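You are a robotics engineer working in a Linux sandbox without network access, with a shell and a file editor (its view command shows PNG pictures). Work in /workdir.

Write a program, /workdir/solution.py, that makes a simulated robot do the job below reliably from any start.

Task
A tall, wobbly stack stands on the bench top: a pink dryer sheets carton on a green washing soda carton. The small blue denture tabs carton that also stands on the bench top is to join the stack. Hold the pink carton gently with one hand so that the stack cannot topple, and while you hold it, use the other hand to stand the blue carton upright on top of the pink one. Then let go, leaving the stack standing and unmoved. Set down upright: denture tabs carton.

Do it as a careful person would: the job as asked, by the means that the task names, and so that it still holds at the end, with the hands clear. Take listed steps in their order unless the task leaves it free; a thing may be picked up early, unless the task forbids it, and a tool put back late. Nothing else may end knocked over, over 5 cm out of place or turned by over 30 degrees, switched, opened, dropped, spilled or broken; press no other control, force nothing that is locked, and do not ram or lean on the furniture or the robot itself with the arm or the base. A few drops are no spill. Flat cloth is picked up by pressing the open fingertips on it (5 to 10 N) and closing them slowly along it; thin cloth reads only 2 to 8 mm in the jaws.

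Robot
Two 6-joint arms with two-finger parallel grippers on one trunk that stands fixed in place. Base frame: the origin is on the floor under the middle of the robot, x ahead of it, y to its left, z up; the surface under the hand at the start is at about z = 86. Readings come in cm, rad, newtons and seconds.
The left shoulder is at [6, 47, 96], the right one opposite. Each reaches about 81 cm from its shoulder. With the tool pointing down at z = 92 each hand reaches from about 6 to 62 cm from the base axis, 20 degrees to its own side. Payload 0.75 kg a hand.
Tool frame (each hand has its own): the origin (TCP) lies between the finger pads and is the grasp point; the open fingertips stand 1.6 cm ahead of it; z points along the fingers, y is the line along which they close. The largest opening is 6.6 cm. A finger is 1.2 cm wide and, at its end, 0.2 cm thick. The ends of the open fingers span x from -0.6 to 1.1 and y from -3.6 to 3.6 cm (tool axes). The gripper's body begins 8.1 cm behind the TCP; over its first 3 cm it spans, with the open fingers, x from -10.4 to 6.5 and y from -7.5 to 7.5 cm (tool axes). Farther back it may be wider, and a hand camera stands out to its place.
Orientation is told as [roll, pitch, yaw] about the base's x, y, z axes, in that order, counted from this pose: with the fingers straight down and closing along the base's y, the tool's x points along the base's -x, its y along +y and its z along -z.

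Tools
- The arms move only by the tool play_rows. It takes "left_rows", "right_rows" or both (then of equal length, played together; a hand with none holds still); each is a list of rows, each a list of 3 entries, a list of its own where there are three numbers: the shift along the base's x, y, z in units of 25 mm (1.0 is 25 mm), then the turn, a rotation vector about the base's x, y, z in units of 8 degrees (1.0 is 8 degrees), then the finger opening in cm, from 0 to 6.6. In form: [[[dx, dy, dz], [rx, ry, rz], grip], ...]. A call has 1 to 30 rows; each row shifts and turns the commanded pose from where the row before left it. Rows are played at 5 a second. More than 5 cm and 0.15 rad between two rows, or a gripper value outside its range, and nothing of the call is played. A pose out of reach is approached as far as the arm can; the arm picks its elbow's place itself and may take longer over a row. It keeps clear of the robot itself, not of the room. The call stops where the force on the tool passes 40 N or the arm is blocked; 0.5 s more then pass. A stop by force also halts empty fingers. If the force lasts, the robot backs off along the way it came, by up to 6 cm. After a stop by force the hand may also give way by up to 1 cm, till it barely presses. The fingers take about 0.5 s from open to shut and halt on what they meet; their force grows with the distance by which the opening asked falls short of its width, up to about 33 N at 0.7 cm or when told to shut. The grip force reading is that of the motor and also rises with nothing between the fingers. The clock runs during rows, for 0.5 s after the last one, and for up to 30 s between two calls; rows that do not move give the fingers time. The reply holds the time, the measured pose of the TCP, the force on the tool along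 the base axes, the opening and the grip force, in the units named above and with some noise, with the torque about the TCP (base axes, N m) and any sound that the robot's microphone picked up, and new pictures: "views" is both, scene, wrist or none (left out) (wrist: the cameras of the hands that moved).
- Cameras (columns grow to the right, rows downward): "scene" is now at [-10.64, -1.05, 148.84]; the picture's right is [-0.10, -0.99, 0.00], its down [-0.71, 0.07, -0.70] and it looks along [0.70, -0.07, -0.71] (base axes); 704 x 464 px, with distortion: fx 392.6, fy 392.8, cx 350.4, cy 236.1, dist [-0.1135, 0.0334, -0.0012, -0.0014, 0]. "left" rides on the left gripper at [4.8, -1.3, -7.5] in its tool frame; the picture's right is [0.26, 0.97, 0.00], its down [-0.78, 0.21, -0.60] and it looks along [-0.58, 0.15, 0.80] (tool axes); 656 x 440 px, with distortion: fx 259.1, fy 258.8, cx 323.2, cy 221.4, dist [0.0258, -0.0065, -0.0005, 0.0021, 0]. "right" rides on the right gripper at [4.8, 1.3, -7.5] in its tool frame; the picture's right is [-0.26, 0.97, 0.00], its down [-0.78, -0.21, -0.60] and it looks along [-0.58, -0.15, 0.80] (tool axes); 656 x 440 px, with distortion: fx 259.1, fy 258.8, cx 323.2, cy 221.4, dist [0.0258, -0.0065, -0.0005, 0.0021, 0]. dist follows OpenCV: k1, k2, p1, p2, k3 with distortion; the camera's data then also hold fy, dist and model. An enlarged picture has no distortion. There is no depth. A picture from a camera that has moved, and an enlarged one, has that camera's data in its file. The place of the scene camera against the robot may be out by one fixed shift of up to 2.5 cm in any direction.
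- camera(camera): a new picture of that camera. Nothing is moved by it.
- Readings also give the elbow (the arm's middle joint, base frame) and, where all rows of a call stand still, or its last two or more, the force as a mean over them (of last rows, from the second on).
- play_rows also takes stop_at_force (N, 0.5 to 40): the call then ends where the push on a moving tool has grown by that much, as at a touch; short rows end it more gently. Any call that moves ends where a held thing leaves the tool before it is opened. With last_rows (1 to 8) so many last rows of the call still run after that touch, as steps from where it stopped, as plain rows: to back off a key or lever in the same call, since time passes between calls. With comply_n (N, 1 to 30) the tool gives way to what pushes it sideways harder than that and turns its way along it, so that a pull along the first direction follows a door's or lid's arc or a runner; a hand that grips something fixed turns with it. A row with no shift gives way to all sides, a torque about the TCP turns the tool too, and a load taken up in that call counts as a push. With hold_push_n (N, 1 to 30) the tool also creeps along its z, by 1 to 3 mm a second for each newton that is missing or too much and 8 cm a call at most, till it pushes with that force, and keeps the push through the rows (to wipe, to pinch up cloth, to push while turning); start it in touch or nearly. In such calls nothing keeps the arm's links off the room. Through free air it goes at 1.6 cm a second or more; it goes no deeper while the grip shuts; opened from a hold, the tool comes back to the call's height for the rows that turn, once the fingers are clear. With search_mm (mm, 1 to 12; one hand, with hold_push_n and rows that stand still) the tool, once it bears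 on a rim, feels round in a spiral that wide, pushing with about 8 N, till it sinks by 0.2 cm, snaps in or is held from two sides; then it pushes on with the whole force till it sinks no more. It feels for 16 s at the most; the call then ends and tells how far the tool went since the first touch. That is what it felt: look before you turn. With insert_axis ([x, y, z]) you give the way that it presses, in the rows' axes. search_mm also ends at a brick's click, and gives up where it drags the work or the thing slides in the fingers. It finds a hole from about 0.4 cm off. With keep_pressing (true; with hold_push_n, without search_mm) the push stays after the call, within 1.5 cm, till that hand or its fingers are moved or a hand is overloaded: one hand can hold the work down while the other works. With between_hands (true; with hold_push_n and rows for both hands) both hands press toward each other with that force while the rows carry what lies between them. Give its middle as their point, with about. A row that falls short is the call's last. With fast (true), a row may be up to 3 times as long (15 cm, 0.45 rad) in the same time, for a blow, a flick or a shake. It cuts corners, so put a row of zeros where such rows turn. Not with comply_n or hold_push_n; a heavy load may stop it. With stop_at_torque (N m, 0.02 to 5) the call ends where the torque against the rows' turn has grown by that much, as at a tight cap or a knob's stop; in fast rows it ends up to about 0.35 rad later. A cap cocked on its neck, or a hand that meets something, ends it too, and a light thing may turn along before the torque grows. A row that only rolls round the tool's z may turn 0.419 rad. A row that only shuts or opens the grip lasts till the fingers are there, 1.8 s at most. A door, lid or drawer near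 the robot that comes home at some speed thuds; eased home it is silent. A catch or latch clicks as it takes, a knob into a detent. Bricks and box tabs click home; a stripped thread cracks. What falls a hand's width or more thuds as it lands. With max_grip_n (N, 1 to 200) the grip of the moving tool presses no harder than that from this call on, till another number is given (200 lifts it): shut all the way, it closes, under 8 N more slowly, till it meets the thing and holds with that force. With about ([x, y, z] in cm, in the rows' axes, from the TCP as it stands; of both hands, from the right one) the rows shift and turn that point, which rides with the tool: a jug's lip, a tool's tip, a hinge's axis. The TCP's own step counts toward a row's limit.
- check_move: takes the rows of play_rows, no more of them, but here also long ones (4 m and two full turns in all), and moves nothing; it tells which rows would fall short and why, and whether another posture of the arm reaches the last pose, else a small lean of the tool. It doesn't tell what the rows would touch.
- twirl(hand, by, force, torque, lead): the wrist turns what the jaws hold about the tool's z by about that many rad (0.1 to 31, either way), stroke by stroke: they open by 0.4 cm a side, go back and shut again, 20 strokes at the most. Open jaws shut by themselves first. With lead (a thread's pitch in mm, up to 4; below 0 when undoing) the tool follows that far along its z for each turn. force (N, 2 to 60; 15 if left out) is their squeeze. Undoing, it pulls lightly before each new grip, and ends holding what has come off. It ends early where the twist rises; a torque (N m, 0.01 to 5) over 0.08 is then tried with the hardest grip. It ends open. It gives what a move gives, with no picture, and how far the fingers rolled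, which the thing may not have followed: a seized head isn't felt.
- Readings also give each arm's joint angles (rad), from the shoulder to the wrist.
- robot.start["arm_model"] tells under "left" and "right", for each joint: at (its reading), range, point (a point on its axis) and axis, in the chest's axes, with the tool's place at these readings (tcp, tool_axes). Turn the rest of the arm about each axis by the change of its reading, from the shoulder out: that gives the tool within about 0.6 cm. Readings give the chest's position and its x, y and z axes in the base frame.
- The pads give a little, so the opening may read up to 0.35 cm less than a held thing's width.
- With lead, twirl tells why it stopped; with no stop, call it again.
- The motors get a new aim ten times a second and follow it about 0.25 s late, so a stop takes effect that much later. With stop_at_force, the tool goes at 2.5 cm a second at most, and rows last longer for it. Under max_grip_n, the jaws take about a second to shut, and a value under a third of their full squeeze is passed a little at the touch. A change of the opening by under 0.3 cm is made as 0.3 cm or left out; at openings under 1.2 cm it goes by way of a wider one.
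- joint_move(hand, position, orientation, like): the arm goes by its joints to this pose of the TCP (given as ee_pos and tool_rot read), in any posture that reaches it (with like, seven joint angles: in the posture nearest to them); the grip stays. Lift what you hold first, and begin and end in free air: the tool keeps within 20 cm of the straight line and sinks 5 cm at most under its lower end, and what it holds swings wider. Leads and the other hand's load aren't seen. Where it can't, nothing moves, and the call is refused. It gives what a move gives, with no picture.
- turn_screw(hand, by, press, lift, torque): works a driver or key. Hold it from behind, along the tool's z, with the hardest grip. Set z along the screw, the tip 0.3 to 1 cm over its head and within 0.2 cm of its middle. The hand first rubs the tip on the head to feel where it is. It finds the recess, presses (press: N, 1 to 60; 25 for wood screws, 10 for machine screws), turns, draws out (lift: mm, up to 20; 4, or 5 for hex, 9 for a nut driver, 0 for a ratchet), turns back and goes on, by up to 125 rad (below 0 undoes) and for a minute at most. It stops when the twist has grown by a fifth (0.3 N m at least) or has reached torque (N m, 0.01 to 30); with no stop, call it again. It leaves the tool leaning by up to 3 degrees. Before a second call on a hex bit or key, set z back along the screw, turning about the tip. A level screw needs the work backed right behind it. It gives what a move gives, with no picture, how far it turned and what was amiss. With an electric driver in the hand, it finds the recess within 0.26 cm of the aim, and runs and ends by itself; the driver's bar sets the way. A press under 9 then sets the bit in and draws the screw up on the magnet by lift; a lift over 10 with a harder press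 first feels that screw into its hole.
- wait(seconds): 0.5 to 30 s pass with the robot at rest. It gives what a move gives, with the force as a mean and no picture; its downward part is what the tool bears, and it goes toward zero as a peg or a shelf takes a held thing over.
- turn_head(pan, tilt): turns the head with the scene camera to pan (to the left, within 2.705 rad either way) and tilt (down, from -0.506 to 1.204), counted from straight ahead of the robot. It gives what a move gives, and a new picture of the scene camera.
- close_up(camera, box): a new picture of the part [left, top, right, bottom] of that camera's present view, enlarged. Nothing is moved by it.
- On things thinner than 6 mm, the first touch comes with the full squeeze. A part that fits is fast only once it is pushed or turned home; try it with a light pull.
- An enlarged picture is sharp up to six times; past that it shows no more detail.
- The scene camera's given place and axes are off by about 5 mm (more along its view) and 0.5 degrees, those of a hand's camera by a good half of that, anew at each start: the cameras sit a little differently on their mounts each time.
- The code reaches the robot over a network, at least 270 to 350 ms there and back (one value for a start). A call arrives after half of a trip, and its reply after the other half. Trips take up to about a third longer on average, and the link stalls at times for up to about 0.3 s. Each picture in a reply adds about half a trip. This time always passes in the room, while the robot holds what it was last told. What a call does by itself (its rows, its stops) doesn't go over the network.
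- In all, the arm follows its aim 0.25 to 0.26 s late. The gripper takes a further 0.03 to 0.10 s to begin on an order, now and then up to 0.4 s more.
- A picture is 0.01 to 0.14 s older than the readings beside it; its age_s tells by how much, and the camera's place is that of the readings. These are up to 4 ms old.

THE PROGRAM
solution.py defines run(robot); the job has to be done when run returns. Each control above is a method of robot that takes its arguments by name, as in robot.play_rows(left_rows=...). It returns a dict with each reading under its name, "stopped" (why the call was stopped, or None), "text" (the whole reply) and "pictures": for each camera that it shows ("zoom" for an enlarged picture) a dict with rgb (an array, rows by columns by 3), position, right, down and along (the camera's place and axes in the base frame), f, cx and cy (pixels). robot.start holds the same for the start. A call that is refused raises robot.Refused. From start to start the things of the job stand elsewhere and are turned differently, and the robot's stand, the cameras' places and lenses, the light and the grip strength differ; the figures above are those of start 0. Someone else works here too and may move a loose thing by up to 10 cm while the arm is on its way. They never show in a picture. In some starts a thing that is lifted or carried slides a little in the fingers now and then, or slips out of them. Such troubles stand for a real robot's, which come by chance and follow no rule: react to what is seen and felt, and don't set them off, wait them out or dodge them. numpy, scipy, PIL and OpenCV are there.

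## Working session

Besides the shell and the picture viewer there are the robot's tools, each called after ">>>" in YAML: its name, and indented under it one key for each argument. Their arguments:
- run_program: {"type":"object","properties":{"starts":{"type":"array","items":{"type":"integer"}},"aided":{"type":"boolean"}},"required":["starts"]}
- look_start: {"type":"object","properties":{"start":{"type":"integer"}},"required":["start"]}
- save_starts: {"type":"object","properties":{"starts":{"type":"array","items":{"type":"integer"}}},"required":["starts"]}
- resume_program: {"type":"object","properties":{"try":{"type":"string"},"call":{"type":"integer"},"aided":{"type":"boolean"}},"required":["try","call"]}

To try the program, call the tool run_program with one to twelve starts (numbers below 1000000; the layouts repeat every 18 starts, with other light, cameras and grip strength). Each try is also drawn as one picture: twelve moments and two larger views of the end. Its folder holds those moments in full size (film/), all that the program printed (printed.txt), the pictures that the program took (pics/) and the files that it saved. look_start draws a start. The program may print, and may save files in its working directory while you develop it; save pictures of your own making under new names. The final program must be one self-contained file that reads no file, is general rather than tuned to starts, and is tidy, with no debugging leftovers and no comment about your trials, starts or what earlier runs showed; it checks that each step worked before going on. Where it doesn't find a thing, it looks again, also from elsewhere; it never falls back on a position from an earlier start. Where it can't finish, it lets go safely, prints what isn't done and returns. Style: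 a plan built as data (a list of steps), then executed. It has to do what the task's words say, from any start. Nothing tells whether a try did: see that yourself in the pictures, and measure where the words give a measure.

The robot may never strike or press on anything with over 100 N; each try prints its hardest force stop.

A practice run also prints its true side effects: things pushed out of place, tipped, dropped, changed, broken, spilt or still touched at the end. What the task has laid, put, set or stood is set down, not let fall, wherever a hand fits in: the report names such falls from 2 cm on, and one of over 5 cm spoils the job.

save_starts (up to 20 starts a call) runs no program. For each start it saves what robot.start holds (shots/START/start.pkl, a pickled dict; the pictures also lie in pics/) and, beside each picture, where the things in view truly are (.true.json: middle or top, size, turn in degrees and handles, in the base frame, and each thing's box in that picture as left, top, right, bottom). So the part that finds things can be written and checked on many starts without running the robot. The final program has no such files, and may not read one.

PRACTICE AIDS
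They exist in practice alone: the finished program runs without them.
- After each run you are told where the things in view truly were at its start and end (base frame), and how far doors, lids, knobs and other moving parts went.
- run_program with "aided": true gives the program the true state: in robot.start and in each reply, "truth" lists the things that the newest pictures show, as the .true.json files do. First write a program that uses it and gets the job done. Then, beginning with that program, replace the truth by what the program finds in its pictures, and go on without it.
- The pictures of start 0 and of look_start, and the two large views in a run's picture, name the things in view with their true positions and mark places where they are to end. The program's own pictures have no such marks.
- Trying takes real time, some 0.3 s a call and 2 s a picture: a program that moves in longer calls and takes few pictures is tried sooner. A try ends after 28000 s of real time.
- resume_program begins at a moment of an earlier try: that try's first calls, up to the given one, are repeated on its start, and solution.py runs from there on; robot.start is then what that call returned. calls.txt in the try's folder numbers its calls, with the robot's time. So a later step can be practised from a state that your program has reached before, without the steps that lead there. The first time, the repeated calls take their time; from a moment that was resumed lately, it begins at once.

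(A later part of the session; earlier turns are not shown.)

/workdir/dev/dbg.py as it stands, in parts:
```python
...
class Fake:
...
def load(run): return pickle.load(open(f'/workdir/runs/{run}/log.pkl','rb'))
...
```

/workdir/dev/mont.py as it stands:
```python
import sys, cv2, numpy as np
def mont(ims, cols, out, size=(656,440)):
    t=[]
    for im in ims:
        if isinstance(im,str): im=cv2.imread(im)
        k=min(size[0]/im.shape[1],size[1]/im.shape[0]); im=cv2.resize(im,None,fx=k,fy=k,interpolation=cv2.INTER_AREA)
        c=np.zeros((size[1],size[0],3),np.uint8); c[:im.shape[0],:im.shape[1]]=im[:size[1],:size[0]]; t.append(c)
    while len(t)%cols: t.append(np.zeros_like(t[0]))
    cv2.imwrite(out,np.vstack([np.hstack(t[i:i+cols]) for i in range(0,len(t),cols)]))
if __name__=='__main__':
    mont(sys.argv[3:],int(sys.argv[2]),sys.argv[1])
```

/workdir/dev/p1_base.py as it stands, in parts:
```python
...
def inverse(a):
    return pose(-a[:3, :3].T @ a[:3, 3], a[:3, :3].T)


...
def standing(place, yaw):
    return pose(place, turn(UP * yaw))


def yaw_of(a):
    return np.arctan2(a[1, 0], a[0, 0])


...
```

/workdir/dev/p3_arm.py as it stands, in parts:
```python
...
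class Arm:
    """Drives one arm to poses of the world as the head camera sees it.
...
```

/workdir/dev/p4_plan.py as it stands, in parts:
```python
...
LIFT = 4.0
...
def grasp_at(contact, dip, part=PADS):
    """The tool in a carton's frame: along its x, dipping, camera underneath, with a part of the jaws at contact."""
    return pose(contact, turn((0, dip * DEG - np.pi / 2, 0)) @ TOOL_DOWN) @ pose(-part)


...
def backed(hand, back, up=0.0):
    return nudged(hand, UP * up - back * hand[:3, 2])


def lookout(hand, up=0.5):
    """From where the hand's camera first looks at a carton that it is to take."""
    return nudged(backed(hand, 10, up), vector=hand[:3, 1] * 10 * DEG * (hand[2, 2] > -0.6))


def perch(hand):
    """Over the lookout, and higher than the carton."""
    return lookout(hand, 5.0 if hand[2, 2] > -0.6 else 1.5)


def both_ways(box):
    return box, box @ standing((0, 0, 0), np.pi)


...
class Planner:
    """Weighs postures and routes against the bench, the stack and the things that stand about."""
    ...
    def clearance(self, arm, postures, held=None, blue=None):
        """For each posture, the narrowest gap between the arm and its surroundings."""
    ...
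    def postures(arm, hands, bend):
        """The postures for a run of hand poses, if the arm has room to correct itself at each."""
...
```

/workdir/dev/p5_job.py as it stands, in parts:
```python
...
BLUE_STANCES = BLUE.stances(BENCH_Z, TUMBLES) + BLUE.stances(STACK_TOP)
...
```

View /workdir/v/a.png

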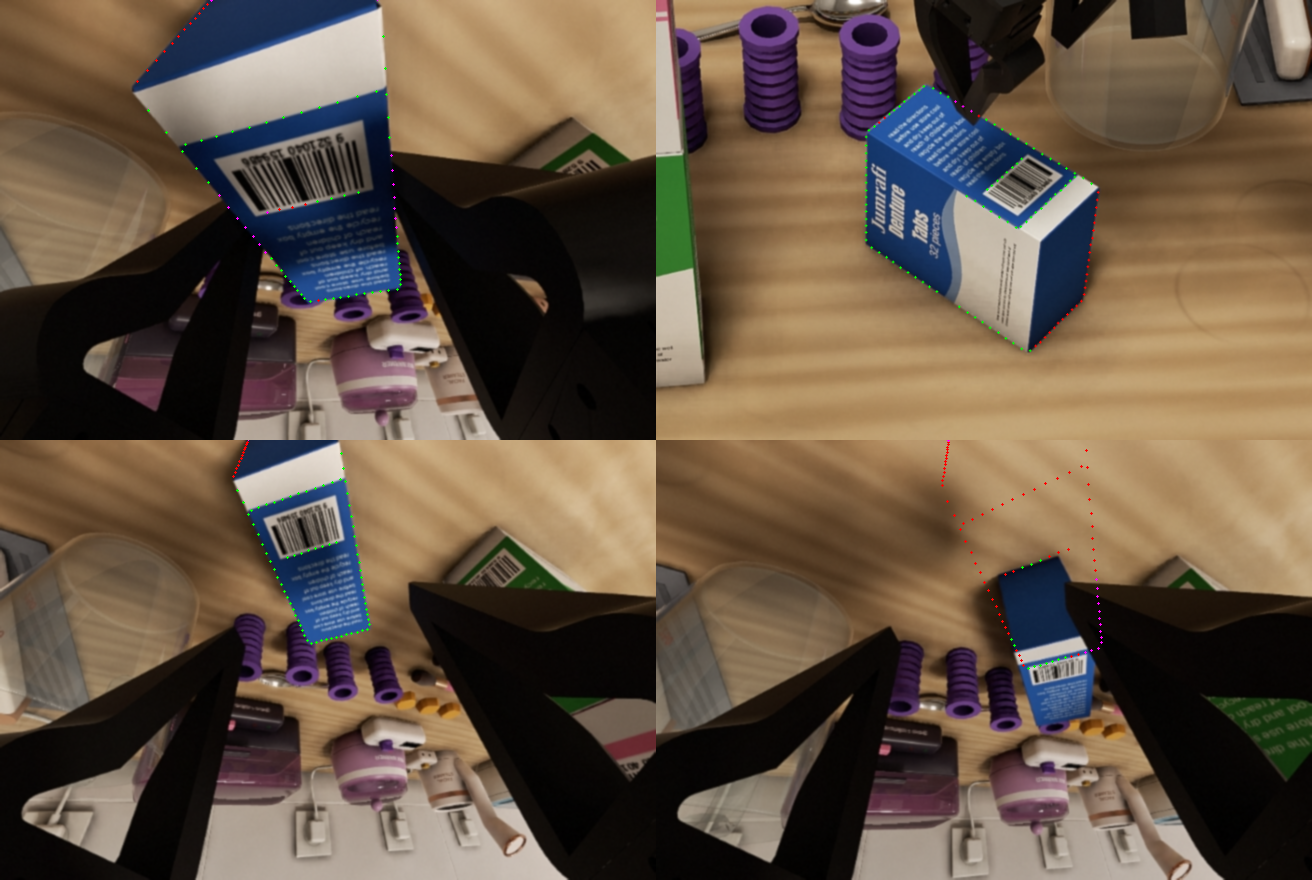

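```bash
cd /workdir/dev
cat > t37.py <<'EOF'
from dbg import *
R=Fake(0); arms=[Arm(R,'right'),Arm(R,'left')]
for run in ('018_start52','018_start44'):
    L=load(run); pk=[n for n in L['notes'] if n['what'][0]=='p'][0]['pose']; n=[n for n in L['notes'] if n['what'][0]=='b'][-1]; b=n['pose']
    print(run,pk[:3,3],n['support'],n['match']); print(b.round(2))
    pink=standing((*pk[:2,3],108.5),yaw_of(pk)); P=Planner(arms,pink); a=arms[0]
    st=min(BLUE_STANCES,key=lambda s:np.abs(s[2]-b[2])@(10,10,10,1)); blue=standing((*b[:2,3],0),yaw_of(b@inverse(st)))@st
    for dip in range(-75,271,15):
      for box in both_ways(blue):
        hand=box@grasp_at((0,0,0),dip)
        hands = [perch(hand), lookout(hand), backed(hand, 6), backed(hand, 3), hand, backed(hand, 0, LIFT)]
        for bend in (1,-1):
            ps=P.postures(a,hands,bend)
            if ps is not None and hand[2,2]<0: print(dip,hand[:3,2].round(2),hand[:3,0].round(2),bend,P.clearance(a,ps).round(1))
EOF
python3 t37.py
```

```text
018_start52 [ 41.92   4.43 106.96] 0.7447916666666666 0.7353738946191843
[[ 0.   -0.73  0.69 43.28]
 [-0.    0.69  0.73 -6.59]
 [-1.   -0.    0.   89.26]
 [ 0.    0.    0.    1.  ]]
-30 [ 0.34  0.36 -0.87] [-0.6  -0.63 -0.5 ] 1 [5.  5.  3.6 2.5 1.4 1.4]
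-15 [ 0.18  0.19 -0.97] [-0.66 -0.7  -0.26] 1 [0.9 0.9 0.6 0.6 0.8 0.8]
018_start44 [ 40.47   5.39 107.86] 0.9128630705394191 0.7811558106800579
[[ 0.01 -0.34 -0.94 45.1 ]
 [ 0.01  0.94 -0.34 -4.95]
 [ 1.   -0.01  0.01 89.63]
 [ 0.    0.    0.    1.  ]]
15 [ 0.24  0.09 -0.97] [0.91 0.33 0.26] 1 [-0.7 -0.7 -1.1 -1.3 -1.6 -1.6]
30 [ 0.47  0.17 -0.87] [0.81 0.3  0.5 ] 1 [ 1.2  1.2 -0.1 -0.6 -1.1 -1.1]
30 [ 0.47  0.17 -0.87] [0.81 0.3  0.5 ] -1 [ 1.2  1.2 -0.1 -0.6 -1.1 -1.1]
45 [ 0.66  0.24 -0.71] [0.66 0.24 0.71] 1 [ 3.2  3.2  1.6  0.  -0.7 -0.7]
45 [ 0.66  0.24 -0.71] [0.66 0.24 0.71] -1 [ 3.2  3.2  1.6  0.  -0.7 -0.7]
60 [ 0.81  0.3  -0.5 ] [0.47 0.17 0.87] 1 [ 4.3  2.   1.8  0.3 -1.2 -0.4]
60 [ 0.81  0.3  -0.5 ] [0.47 0.17 0.87] -1 [ 4.3  2.   1.8  0.3 -1.2 -0.4]
75 [ 0.91  0.33 -0.26] [0.24 0.09 0.97] 1 [ 0.8 -3.7 -3.3 -4.1 -4.8 -0.8]
75 [ 0.91  0.33 -0.26] [0.24 0.09 0.97] -1 [ 0.8 -3.7 -3.3 -4.1 -4.8 -0.8]
90 [ 0.94  0.34 -0.  ] [-0. -0. -1.] 1 [ 3.9 -0.6 -2.7 -2.7 -2.7 -0.2]
90 [ 0.94  0.34 -0.  ] [-0. -0. -1.] -1 [ 3.9 -0.6 -2.7 -2.7 -2.7 -0.2]
90 [ 0.94  0.34 -0.  ] [ 0. -0.  1.] 1 [-4.6 -9.1 -8.  -8.  -8.  -4. ]
90 [ 0.94  0.34 -0.  ] [ 0. -0.  1.] -1 [-4.6 -9.1 -8.  -8.  -8.  -4. ]
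105 [ 0.91  0.33 -0.26] [-0.24 -0.09 -0.97] 1 [ 5.3  4.9  1.6  0.8 -0.3 -0.3]
105 [ 0.91  0.33 -0.26] [-0.24 -0.09 -0.97] -1 [ 5.3  4.9  1.6  0.8 -0.3 -0.3]
120 [ 0.81  0.3  -0.5 ] [-0.47 -0.17 -0.87] 1 [ 4.6  4.6  2.3  0.8 -0.5 -0.5]
120 [ 0.81  0.3  -0.5 ] [-0.47 -0.17 -0.87] -1 [ 4.6  4.6  2.3  0.8 -0.5 -0.5]
135 [ 0.66  0.24 -0.71] [-0.66 -0.24 -0.71] 1 [ 3.3  3.3  1.3 -0.1 -0.8 -0.8]
135 [ 0.66  0.24 -0.71] [-0.66 -0.24 -0.71] -1 [ 3.3  3.3  1.3 -0.1 -0.8 -0.8]
150 [ 0.47  0.17 -0.87] [-0.81 -0.3  -0.5 ] 1 [ 0.9  0.9 -0.2 -0.7 -1.3 -1.3]
150 [ 0.47  0.17 -0.87] [-0.81 -0.3  -0.5 ] -1 [ 0.9  0.9 -0.2 -0.7 -1.3 -1.3]
165 [ 0.24  0.09 -0.97] [-0.91 -0.33 -0.26] 1 [-0.9 -0.9 -1.2 -1.5 -1.7 -1.7]
```

```bash
cd /workdir; wc -l dev/p*.py; cat dev/build.py
```

```text
   95 dev/p1_base.py
  404 dev/p2_vision.py
  207 dev/p3_arm.py
  250 dev/p4_plan.py
  404 dev/p5_job.py
 1360 total
import sys,glob,re
src=''.join(open(f).read() for f in sorted(glob.glob('/workdir/dev/p[1-5]_*.py')))
if sys.argv[1:]==['final']:
    src=''.join(l for l in src.splitlines(True) if not l.rstrip().endswith('# DEV'))
else:
    src+=open('/workdir/dev/footer.py').read()
if sys.argv[1:2]==['x']: src+='\n'+open(sys.argv[2]).read()
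compile(src,'solution.py','exec'); open('/workdir/solution.py','w').write(src); print(len(src.splitlines()),'lines')
```

```bash
cd /workdir; cat dev/p1_base.py dev/p2_vision.py
```

```text
"""Stand the blue denture tabs carton on the stack while the other hand steadies the pink carton.

Lengths are in cm and angles in rad; poses are 4 x 4 matrices in the base frame.
"""
import copy
import itertools
from collections import namedtuple

import cv2
import numpy as np
from scipy.optimize import least_squares
from scipy.spatial.transform import Rotation

DEG = np.pi / 180
BENCH_Z = 86.0
OPEN = 6.6
UP = np.array([0.0, 0.0, 1.0])
TOOL_DOWN = np.diag([-1.0, 1.0, -1.0])


class Trouble(Exception):
    """A step did not have its intended result."""


# ---------------------------------------------------------------- poses

def unit(v):
    return v / np.maximum(np.linalg.norm(v, axis=-1, keepdims=True), 1e-9)


def ramp(x, zero, one):
    return np.clip((x - zero) / (one - zero), 0.0, 1.0)


def wrap(angle):
    return (angle + np.pi) % (2 * np.pi) - np.pi


def turn(vector):
    return Rotation.from_rotvec(vector).as_matrix()


def turn_between(a, b):
    """The rotation vector, in base axes, that takes pose a to pose b."""
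    return Rotation.from_matrix(b[:3, :3] @ a[:3, :3].T).as_rotvec()


def pose(place=(0, 0, 0), axes=np.eye(3)):
    out = np.eye(4)
    out[:3, :3], out[:3, 3] = axes, place
    return out


def inverse(a):
    return pose(-a[:3, :3].T @ a[:3, 3], a[:3, :3].T)


def carry(a, points):
    return points @ a[:3, :3].T + a[:3, 3]


def nudged(a, shift=(0, 0, 0), vector=(0, 0, 0)):
    """Pose a, shifted along the base axes and turned about its own origin."""
    return pose(a[:3, 3] + shift, turn(vector) @ a[:3, :3])


def about(point, vector):
    """A turn about a point."""
    return pose(point, turn(vector)) @ pose(-point)


def blend(a, b, share):
    return nudged(a, (b[:3, 3] - a[:3, 3]) * share, turn_between(a, b) * share)


def standing(place, yaw):
    return pose(place, turn(UP * yaw))


def yaw_of(a):
    return np.arctan2(a[1, 0], a[0, 0])


def tilt_of(a):
    return np.arccos(np.clip(a[2, 2], -1, 1))


def apart(a, b):
    return np.linalg.norm(a[:3, 3] - b[:3, 3])


def facing(box, direction):
    """Of the two equal ways to name an upright carton's pose, the one whose x runs along direction."""
    return box if box[:3, 0] @ direction >= 0 else box @ standing((0, 0, 0), np.pi)


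# ---------------------------------------------------------------- seeing cartons

INK, CARD, MIXED = 1, 0, -1


class Carton:
    """A carton's shape and print. Its x runs along the broad faces, y across them, z up.

    The narrow faces are inked but for a strip at the foot and a barcode label; the broad faces
    are inked in their upper half. The constants give these as shares of the face.
    """

    STRIP = 0.12
    LABEL_FOOT, LABEL_TOP, LABEL_WIDTH = 0.166, 0.364, 0.765
    BROAD_INK, BROAD_CARD = 0.54, 0.42

    def __init__(self, name, size, hue, hue_slack, saturation):
        self.name, self.half = name, np.array(size) / 2
        self.hue, self.hue_slack, self.saturation = hue, hue_slack, saturation
        self.spots = self._spots()
        self.rims = self._rims()

    def _print_at(self, axis, point):
        height = (point[2] / self.half[2] + 1) / 2
        if axis == 0:
            label = self.LABEL_FOOT < height < self.LABEL_TOP and abs(point[1]) < self.LABEL_WIDTH * self.half[1]
            return INK if height > self.STRIP and not label else CARD
        if axis == 1 and height > self.BROAD_CARD:
            return INK if height > self.BROAD_INK else MIXED
        return CARD

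    def _spots(self):
        """Points spread over the faces, with their normals and what is printed there."""
        rows = []
        for axis, sign in itertools.product(range(3), (-1, 1)):
            normal = sign * np.eye(3)[axis]
            others = [k for k in range(3) if k != axis]
            grids = [np.linspace(-0.88, 0.88, int(2 * self.half[k])) for k in others]
            for shares in itertools.product(*grids):
                point = normal * self.half
                point[others] = self.half[others] * shares
                rows.append((point, normal, self._print_at(axis, point)))
        return [np.array(column) for column in zip(*rows)]

    def _rims(self):
        """Points on each face's border: tangent, way inward, own and neighbour normal and print."""
        rows = []
        for axis, across in itertools.permutations(range(3), 2):
            run = 3 - axis - across
            tangent = np.eye(3)[run]
            for sign, end in itertools.product((-1, 1), repeat=2):
                normal, beyond = sign * np.eye(3)[axis], end * np.eye(3)[across]
                for share in np.linspace(-0.92, 0.92, max(12, int(4 * self.half[run]))):
                    point = (normal + beyond + share * tangent) * self.half
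                    rows.append((point, tangent, -beyond, normal, beyond,
                                 self._print_at(axis, point), self._print_at(across, point)))
                    if axis == 0 and across == 2 and end < 0:
                        for height in (self.STRIP, self.LABEL_TOP)[:1 + (abs(share) < 0.9 * self.LABEL_WIDTH)]:
                            rows.append((point + UP * 2 * self.half[2] * height, tangent, UP, normal, normal, INK, CARD))
        return [np.array(column) for column in zip(*rows)]

    def stances(self, foot, vectors=((0, 0, 0),)):
        """The carton's poses at rest on a level at this height, when turned from upright by these vectors."""
        return [pose(UP * (foot + np.abs(axes[2]) @ self.half), axes) for axes in turn(np.array(vectors) * DEG)]


PINK = Carton("pink carton", (10.5, 5.5, 15.0), hue=335, hue_slack=30, saturation=0.22)
GREEN = Carton("green carton", (10.5, 5.5, 15.0), hue=120, hue_slack=40, saturation=0.35)
BLUE = Carton("blue carton", (7.8, 4.5, 10.5), hue=220, hue_slack=22, saturation=0.38)
TUMBLES = ((0, 0, 0), (0, 90, 0), (0, -90, 0), (90, 0, 0), (-90, 0, 0), (180, 0, 0))

Sighting = namedtuple("Sighting", "pose support match")


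def credible(seen, support=0.4):
    """Whether enough of a fitted pose's edges, and its colours, are borne out by the picture."""
    return seen.support > support and seen.match > 0.5


def merit(seen):
    """Ranks fitted poses; where the picture hardly tells them apart, an upright one wins."""
    return seen.support + seen.match + 0.1 * seen.pose[2, 2]


class View:
    """One picture, with its camera and the part of it that the fingers hide."""

    def __init__(self, picture, camera=None):
        self.rgb = cv2.GaussianBlur(np.asarray(picture["rgb"], np.float32) / 255, (0, 0), 0.8)
        self.hsv = cv2.cvtColor(self.rgb, cv2.COLOR_RGB2HSV)
        self.size = np.array(self.rgb.shape[1::-1])
        self.focal = np.array([picture["f"], picture.get("fy", picture["f"])])
        self.centre = np.array([picture["cx"], picture["cy"]])
        self.dist = np.array(picture.get("dist", np.zeros(5)), float)
        self.camera = self.stated_camera(picture) if camera is None else camera
        self.free = np.ones(self.rgb.shape[:2], np.float32)

    @staticmethod
    def stated_camera(picture):
        axes = np.column_stack([picture["right"], picture["down"], picture["along"]])
        return pose(picture["position"], Rotation.from_matrix(axes).as_matrix())

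    def pixels(self, points):
        local = (points - self.camera[:3, 3]) @ self.camera[:3, :3]
        depth = np.maximum(local[..., 2], 0.3)
        x, y = np.clip(local[..., 0] / depth, -2, 2), np.clip(local[..., 1] / depth, -2, 2)
        k1, k2, p1, p2, k3 = self.dist
        r2 = x * x + y * y
        radial = 1 + r2 * (k1 + r2 * (k2 + r2 * k3))
        bent = np.stack([x * radial + 2 * p1 * x * y + p2 * (r2 + 2 * x * x),
                         y * radial + 2 * p2 * x * y + p1 * (r2 + 2 * y * y)], -1)
        return bent * self.focal + self.centre

    def at_height(self, pixel, z):
        """The point of the level plane z that shows at this pixel."""
        flat = ((np.array(pixel) - self.centre) / self.focal).reshape(1, 1, 2)
        ray = self.camera[:3, :3] @ np.append(cv2.undistortPoints(flat, np.eye(3), self.dist), 1)
        return self.camera[:3, 3] + ray * (z - self.camera[2, 3]) / min(ray[2], -0.05)

    @staticmethod
    def read(layer, pixels):
        """A layer's values at rows of pixels; zero outside the picture."""
        pixels = pixels.astype(np.float32)
        return cv2.remap(layer, pixels[..., 0], pixels[..., 1], cv2.INTER_LINEAR)

    def ink(self, carton):
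        """How much each pixel looks like the carton's colour, from 0 to 1."""
        hue, saturation, value = cv2.split(self.hsv)
        off = np.abs((hue - carton.hue + 180) % 360 - 180)
        return (ramp(off, carton.hue_slack, 0.6 * carton.hue_slack) * ramp(value * saturation, 0.04, 0.08)
                * ramp(saturation, 0.6 * carton.saturation, 1.2 * carton.saturation))

    def card(self):
        """How much each pixel looks like bare white card, from 0 to 1."""
        return ramp(self.hsv[..., 1], 0.45, 0.05) * ramp(self.hsv[..., 2], 0.12, 0.3)

    def edges(self, points, tangents, inward, likeness, reach):
        """Seek across projected edges for the step at which likeness falls off outward.

        Gives the edge pixels, their outward normals, and which were in view and which were found.
        """
        at = self.pixels(points)
        along = unit(self.pixels(points + 0.01 * tangents) - at)
        out = along[:, ::-1] * (1, -1)
        out *= np.where(((self.pixels(points + 0.01 * inward) - at) * out).sum(1) > 0, -1, 1)[:, None]
        steps = np.arange(-reach - 3, reach + 3.1, 0.5)
        line = at[:, None] + out[:, None] * steps[:, None]
        colour = sum(self.read(self.rgb, line + k * along[:, None]) for k in (-2, 0, 2)) / 3
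        slope = np.linalg.norm(colour[:, 7:-5] - colour[:, 5:-7], axis=2)
        like, free = likeness(line), self.read(self.free, line) > 0.99
        clear = free[:, :-12] & free[:, 12:]
        score = slope * ramp(like[:, :-12] - like[:, 12:], 0.1, 0.6) * clear
        score *= 1 - 0.5 * (steps[6:-6] / reach) ** 2
        each = np.arange(len(at))
        best = score.argmax(1)
        found = score[each, best] > 0.008
        for _ in range(3):
            best = np.clip(best, 1, slope.shape[1] - 2)
            best = best + np.argmax([slope[each, best + k] for k in (-1, 0, 1)], 0) - 1
        best = np.clip(best, 1, slope.shape[1] - 2)
        a, b, c = (slope[each, best + k] for k in (-1, 0, 1))
        offset = steps[6:-6][best] + 0.5 * np.clip(0.5 * (a - c) / np.minimum(a - 2 * b + c, -1e-6), -1, 1)
        shown = clear[:, clear.shape[1] // 2]
        return at + out * offset[:, None], out, shown, found & shown


class Finder:
    """Fits a carton's pose to one view: coarsely by its colours, then finely by its edges."""

    def __init__(self, view, carton):
        self.view, self.carton = view, carton
        self.ink, self.card = view.ink(carton), view.card()
        self.white = self.card * (0.3 + view.hsv[..., 2])

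    def layers(self, box):
        """Ink with its lettering closed over, and card, both softened to suit the carton's size."""
        per_cm = self.view.focal[0] / apart(box, self.view.camera)
        side = 2 * int(np.clip(0.45 * per_cm, 1, 7)) + 1
        closed = cv2.morphologyEx(self.ink, cv2.MORPH_CLOSE, np.ones((side, side), np.uint8))
        return [cv2.GaussianBlur(layer, (0, 0), min(0.2 * per_cm, 5)) for layer in (closed, self.card)]

    def match(self, boxes, layers):
        """For each pose, how well the colours in the picture agree with it, 1 at best."""
        view, boxes = self.view, np.array(boxes)
        axes, places = boxes[:, :3, :3], boxes[:, None, :3, 3]
        eye = (view.camera[:3, 3] - places) @ axes

        def mean(layer, points, weights, blind):
            pixels = view.pixels(points @ axes.transpose(0, 2, 1) + places)
            weights = weights * view.read(view.free, pixels)
            return ((view.read(layer, pixels) * weights).sum(1) + 2 * blind) / (weights.sum(1) + 2)

        points, normals, printed = self.carton.spots
        shown = np.maximum((unit(eye - points) * normals).sum(2), 0)
        rim, _, _, own, other, own_print, _ = (column[::2] for column in self.carton.rims)
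        border = (((eye - rim) * own).sum(2) > 0) & (((eye - rim) * other).sum(2) <= 0)
        sight = unit(rim - eye)
        away = unit(own + other - sight * (sight * (own + other)).sum(2, keepdims=True))
        ink, card = layers
        return (0.75 * mean(ink, points, shown * (printed == INK), 0.3)
                + 0.25 * mean(card - ink, points, shown * (printed == CARD), 0.5)
                - 0.6 * mean(ink, rim + 0.7 * away, border * (own_print == INK), 0.2))

    def coarse(self, guess, spread):
        """Search round a guess; spread gives the likely error of its place and its turn."""
        layers, random = self.layers(guess), np.random.default_rng(0)
        middle, scatter = np.zeros(6), np.diag(np.square(spread))
        for _ in range(6):
            trials = random.multivariate_normal(middle, scatter, 160)
            trials[0] = middle
            boxes = np.tile(guess, (len(trials), 1, 1))
            boxes[:, :3, :3] = turn(trials[:, 3:]) @ guess[:3, :3]
            boxes[:, :3, 3] += trials[:, :3]
            scores = self.match(boxes, layers) - 0.003 * np.square(trials / spread).sum(1)
            best = trials[np.argsort(-scores)[:20]]
            middle, scatter = best.mean(0), 0.75 * np.cov(best.T) + 0.25 * scatter
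        return nudged(guess, middle[:3], middle[3:])

    def _edges(self, box, reach):
        points, tangents, inward, own, other, own_print, other_print = self.carton.rims
        sight = carry(inverse(box), self.view.camera[:3, 3]) - points
        two_tone = (own_print == INK) & (other_print == CARD)
        use = ((sight * own).sum(1) > 0) & (own_print != MIXED) & (((sight * other).sum(1) <= 0) | two_tone)
        inked, axes = own_print[use] == INK, box[:3, :3].T

        def likeness(line):
            return np.where(inked[:, None], self.view.read(self.ink, line), self.view.read(self.white, line))

        return (points[use], inked) + self.view.edges(
            carry(box, points[use]), tangents[use] @ axes, inward[use] @ axes, likeness, reach)

    def fine(self, box, guess, spread):
        """Pull a pose onto the edges in the picture, held loosely to the guess."""
        probes = 1e-4 * np.eye(6)
        for reach in (12, 8, 5, 3, 2):
            points, inked, edge, out, shown, found = self._edges(box, reach)
            if found.sum() < 15:
                return Sighting(box, 0.0, 0.0)

            def gaps_at(trial):
                return ((self.view.pixels(carry(trial, points)) - edge) * out).sum(1)

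            hold = np.square(0.5 * reach / spread)
            for _ in range(8):
                gaps = gaps_at(box)
                slopes = np.array([gaps_at(nudged(box, probe[:3], probe[3:])) - gaps for probe in probes]) / 1e-4
                weighted = slopes * found / (1 + (4 * gaps / reach) ** 2)
                drift = np.concatenate([box[:3, 3] - guess[:3, 3], turn_between(guess, box)])
                step = -np.linalg.solve(weighted @ slopes.T + np.diag(hold), weighted @ gaps + hold * drift)
                box = nudged(box, step[:3], step[3:])
        near = found & (np.abs(gaps_at(box)) < 1.2)
        weights = np.where(inked, 1.0, 0.5) * shown
        return Sighting(box, (weights * near).sum() / (weights.sum() + 5), self.match([box], self.layers(box))[0])

    def fit(self, guess, spread):
        """The best of several fits, since a face seen edge-on can trap a single one."""
        spread = np.array(spread, float)
        rough = self.coarse(guess, spread)
        sight = unit(self.view.camera[:3, 3] - rough[:3, 3])
        front = rough[:3, 3] + sight * np.min(self.carton.half / np.maximum(np.abs(sight @ rough[:3, :3]), 1e-6))
        vectors = [turn_between(rough, guess)] + [UP * yaw * DEG for yaw in (0, 4, -4, 9, -9, 16, -16)]
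        starts = [about(front, vector) @ rough for vector in vectors]
        near = max((self.fine(start, guess, spread) for start in [guess] + starts[:4]), key=merit)
        turned = max((self.fine(start, start, spread) for start in starts[4:]), key=merit)
        return turned if merit(turned) > merit(near) + 0.18 else near

    def locate(self, guess, doubt, support=0.4):
        """The carton's pose within about doubt cm of a guess, or failing that farther off; None if not there."""
        for shift in (doubt, 2 * doubt + 0.3):
            seen = self.fit(guess, [shift] * 3 + [min(2.5 * shift, 8) * DEG] * 3)
            say("locate", self.carton.name, guess, seen, view=self.view, doubt=shift)  # DEV
            if credible(seen, support):
                return seen.pose
        return None

    def _likeliest(self, place, stance):
        """The best match of a stance at any yaw and a little way round a place."""
        shifts = np.linspace(-3, 3, 7)
        boxes = [standing((place[0] + x, place[1] + y, 0), yaw) @ stance
                 for x in shifts for y in shifts for yaw in np.arange(12) * np.pi / 12]
        scores = self.match(boxes, self.layers(boxes[0]))
        return Sighting(boxes[scores.argmax()], 0.0, scores.max())

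    def candidates(self, stances):
        """Poses fitted at each patch of the carton's colour within the arms' reach, the likeliest first."""
        patches, rough = cv2.GaussianBlur(self.ink, (0, 0), 10), []
        for _ in range(10):
            _, peak, _, pixel = cv2.minMaxLoc(patches)
            cv2.circle(patches, pixel, 30, 0, -1)
            for stance in stances:
                place = self.view.at_height(pixel, stance[2, 3] + 0.3 * self.carton.half[2])
                if peak > 0.2 and 10 < place[0] < 70 and abs(place[1]) < 60:
                    rough.append(self._likeliest(place + unit(place - self.view.camera[:3, 3]) * (2, 2, 0), stance))
        rough = sorted(rough, key=lambda seen: -seen.match)[:3 + len(stances)]
        fits = [self.fit(seen.pose, (1.5, 1.5, 1.5, DEG, DEG, 15 * DEG)) for seen in rough if seen.match > 0.3]
        return sorted(filter(credible, fits), key=merit, reverse=True)


# ---------------------------------------------------------------- seeing the fingers

def finger_outline(opening, side):
    """A finger in its tool frame: two tip corners and the ways the edges run back from them."""
    return (np.array([0.875, side * (opening / 2 + 0.03), 1.72]), np.array([0.182, side * 0.49, -1]),
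            np.array([-0.15, side * (opening / 2 + 0.01), 1.72]), np.array([-0.348, side * 0.093, -1]))


def hide_fingers(view, hand, opening):
    for side in (-1, 1):
        near, near_way, far, far_way = finger_outline(opening, side)
        runs = np.linspace(0, 6, 7)[:, None]
        outline = np.vstack([(near + runs * near_way)[::-1], far + 1.3 * runs * far_way,
                             far + 8 * far_way + (0, 6 * side, 0)])
        corners = [np.round(view.pixels(carry(hand, outline))).astype(np.int32)]
        cv2.fillPoly(view.free, corners, 0)
        cv2.polylines(view.free, corners, True, 0, 5)


def calibrate_mount(picture, mount):
    """Correct a hand camera's pose in the tool frame by where the open fingers show. None if they don't."""
    view = View(picture, mount)
    dark = ramp(view.hsv[..., 2], 0.45, 0.1)
    rows = []
    for side in (-1, 1):
        near, near_way, far, far_way = finger_outline(OPEN, side)
        inside = (near + far) / 2 + 0.75 * (near_way + far_way)
        for start, way, shares in ((near, near_way, np.linspace(0.3, 2.5, 12)),
                                   (near, far - near, np.linspace(0.25, 0.75, 5)),
                                   (far, far_way, np.linspace(0.3, 5, 20))):
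            rows += [(start + share * way, way, inside - start) for share in shares]
    points, tangents, inward = (np.array(column) for column in zip(*rows))
    spread, error = np.array([0.25, 0.25, 0.3, 0.2 * DEG, 0.2 * DEG, 0.2 * DEG]), np.zeros(6)
    for reach in (26, 14, 8, 4, 2):
        edge, out, _, found = view.edges(points, tangents, inward, lambda line: view.read(dark, line), reach)

        def misses(trial):
            view.camera = nudged(mount, trial[:3], trial[3:])
            return np.concatenate([((view.pixels(points) - edge) * out).sum(1) * found, 0.5 * trial / spread])

        error = least_squares(misses, error, x_scale=spread, loss="soft_l1", f_scale=reach / 6).x
        near = found & (np.abs(misses(error)[:len(points)]) < 1)
    return view.camera if min(half.mean() for half in np.split(near, 2)) > 0.6 else None


# ---------------------------------------------------------------- the head camera

class Head:
    """The head camera. The known height of the stack corrects the camera's stated height."""

    GAZES = ((-0.1, 0.78), (-0.6, 0.8), (0.45, 0.8), (-0.1, 1.1))

    def __init__(self, robot):
        self.robot, self.lift = robot, 0.0
        self.wide = self._view(robot.start["pictures"]["scene"])

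    def _view(self, picture):
        return View(picture, nudged(View.stated_camera(picture), UP * self.lift))

    def raise_by(self, rise):
        self.lift += rise
        self.wide.camera = nudged(self.wide.camera, UP * rise)

    def gaze(self, pan, tilt):
        self.wide = self._view(self.robot.turn_head(pan=float(pan), tilt=float(tilt))["pictures"]["scene"])

    def toward(self, place):
        x, y, z = place - self.wide.camera[:3, 3]
        return np.arctan2(y, x), min(np.arctan2(-z, np.hypot(x, y)), 1.2)

    def close_up(self, *things):
        """An enlarged view of some (carton, pose) pairs, with the black grippers masked out."""
        signs = np.array(list(itertools.product((-1, 1), repeat=3)))
        corners = np.vstack([carry(box, signs * (carton.half + 1.5)) for carton, box in things])
        pixels = self.wide.pixels(corners)
        if np.any(pixels < -10) or np.any(pixels > self.wide.size + 10):
            self.gaze(*self.toward(corners.mean(0)))
            pixels = self.wide.pixels(corners)
        size = self.wide.size * np.clip((np.ptp(pixels, axis=0) / self.wide.size).max(), 0.2, 1)
        corner = np.clip((pixels.min(0) + pixels.max(0) - size) / 2, 0, self.wide.size - size)
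        box = [int(value) for value in (*corner, *(corner + size))]
        view = self._view(self.robot.close_up(camera="scene", box=box)["pictures"]["zoom"])
        _, saturation, value = cv2.split(view.hsv)
        dark = ((value < 0.24) & (value * saturation < 0.05)).astype(np.uint8)
        view.free = 1 - cv2.erode(dark, np.ones((7, 7))).astype(np.float32)
        return view

    def at_height(self, box, z):
        """A seen pose, moved along the line of sight (which a picture tells least well) to a known height."""
        eye = self.wide.camera[:3, 3]
        return pose(eye + (box[:3, 3] - eye) * (z - eye[2]) / (box[2, 3] - eye[2]), box[:3, :3])

    def inspect(self, carton, box, shift=1.0):
        """The best fit of a carton that is expected to rest about there."""
        view = self.close_up((carton, box))
        seen = Finder(view, carton).fit(box, [shift] * 3 + [DEG, DEG, 4 * shift * DEG])
        say("inspect", carton.name, box, seen, view=view)  # DEV
        return seen

    def scan(self, carton, stances):
        """The carton's pose in the latest wide view, or None."""
        rough = Finder(self.wide, carton).candidates(stances)[:3]
        fits = [self.inspect(carton, seen.pose) for seen in rough if merit(seen) > merit(rough[0]) - 0.25]
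        fits = [seen for seen in fits if credible(seen, 0.45)]
        return max(fits, key=merit).pose if fits else None
```

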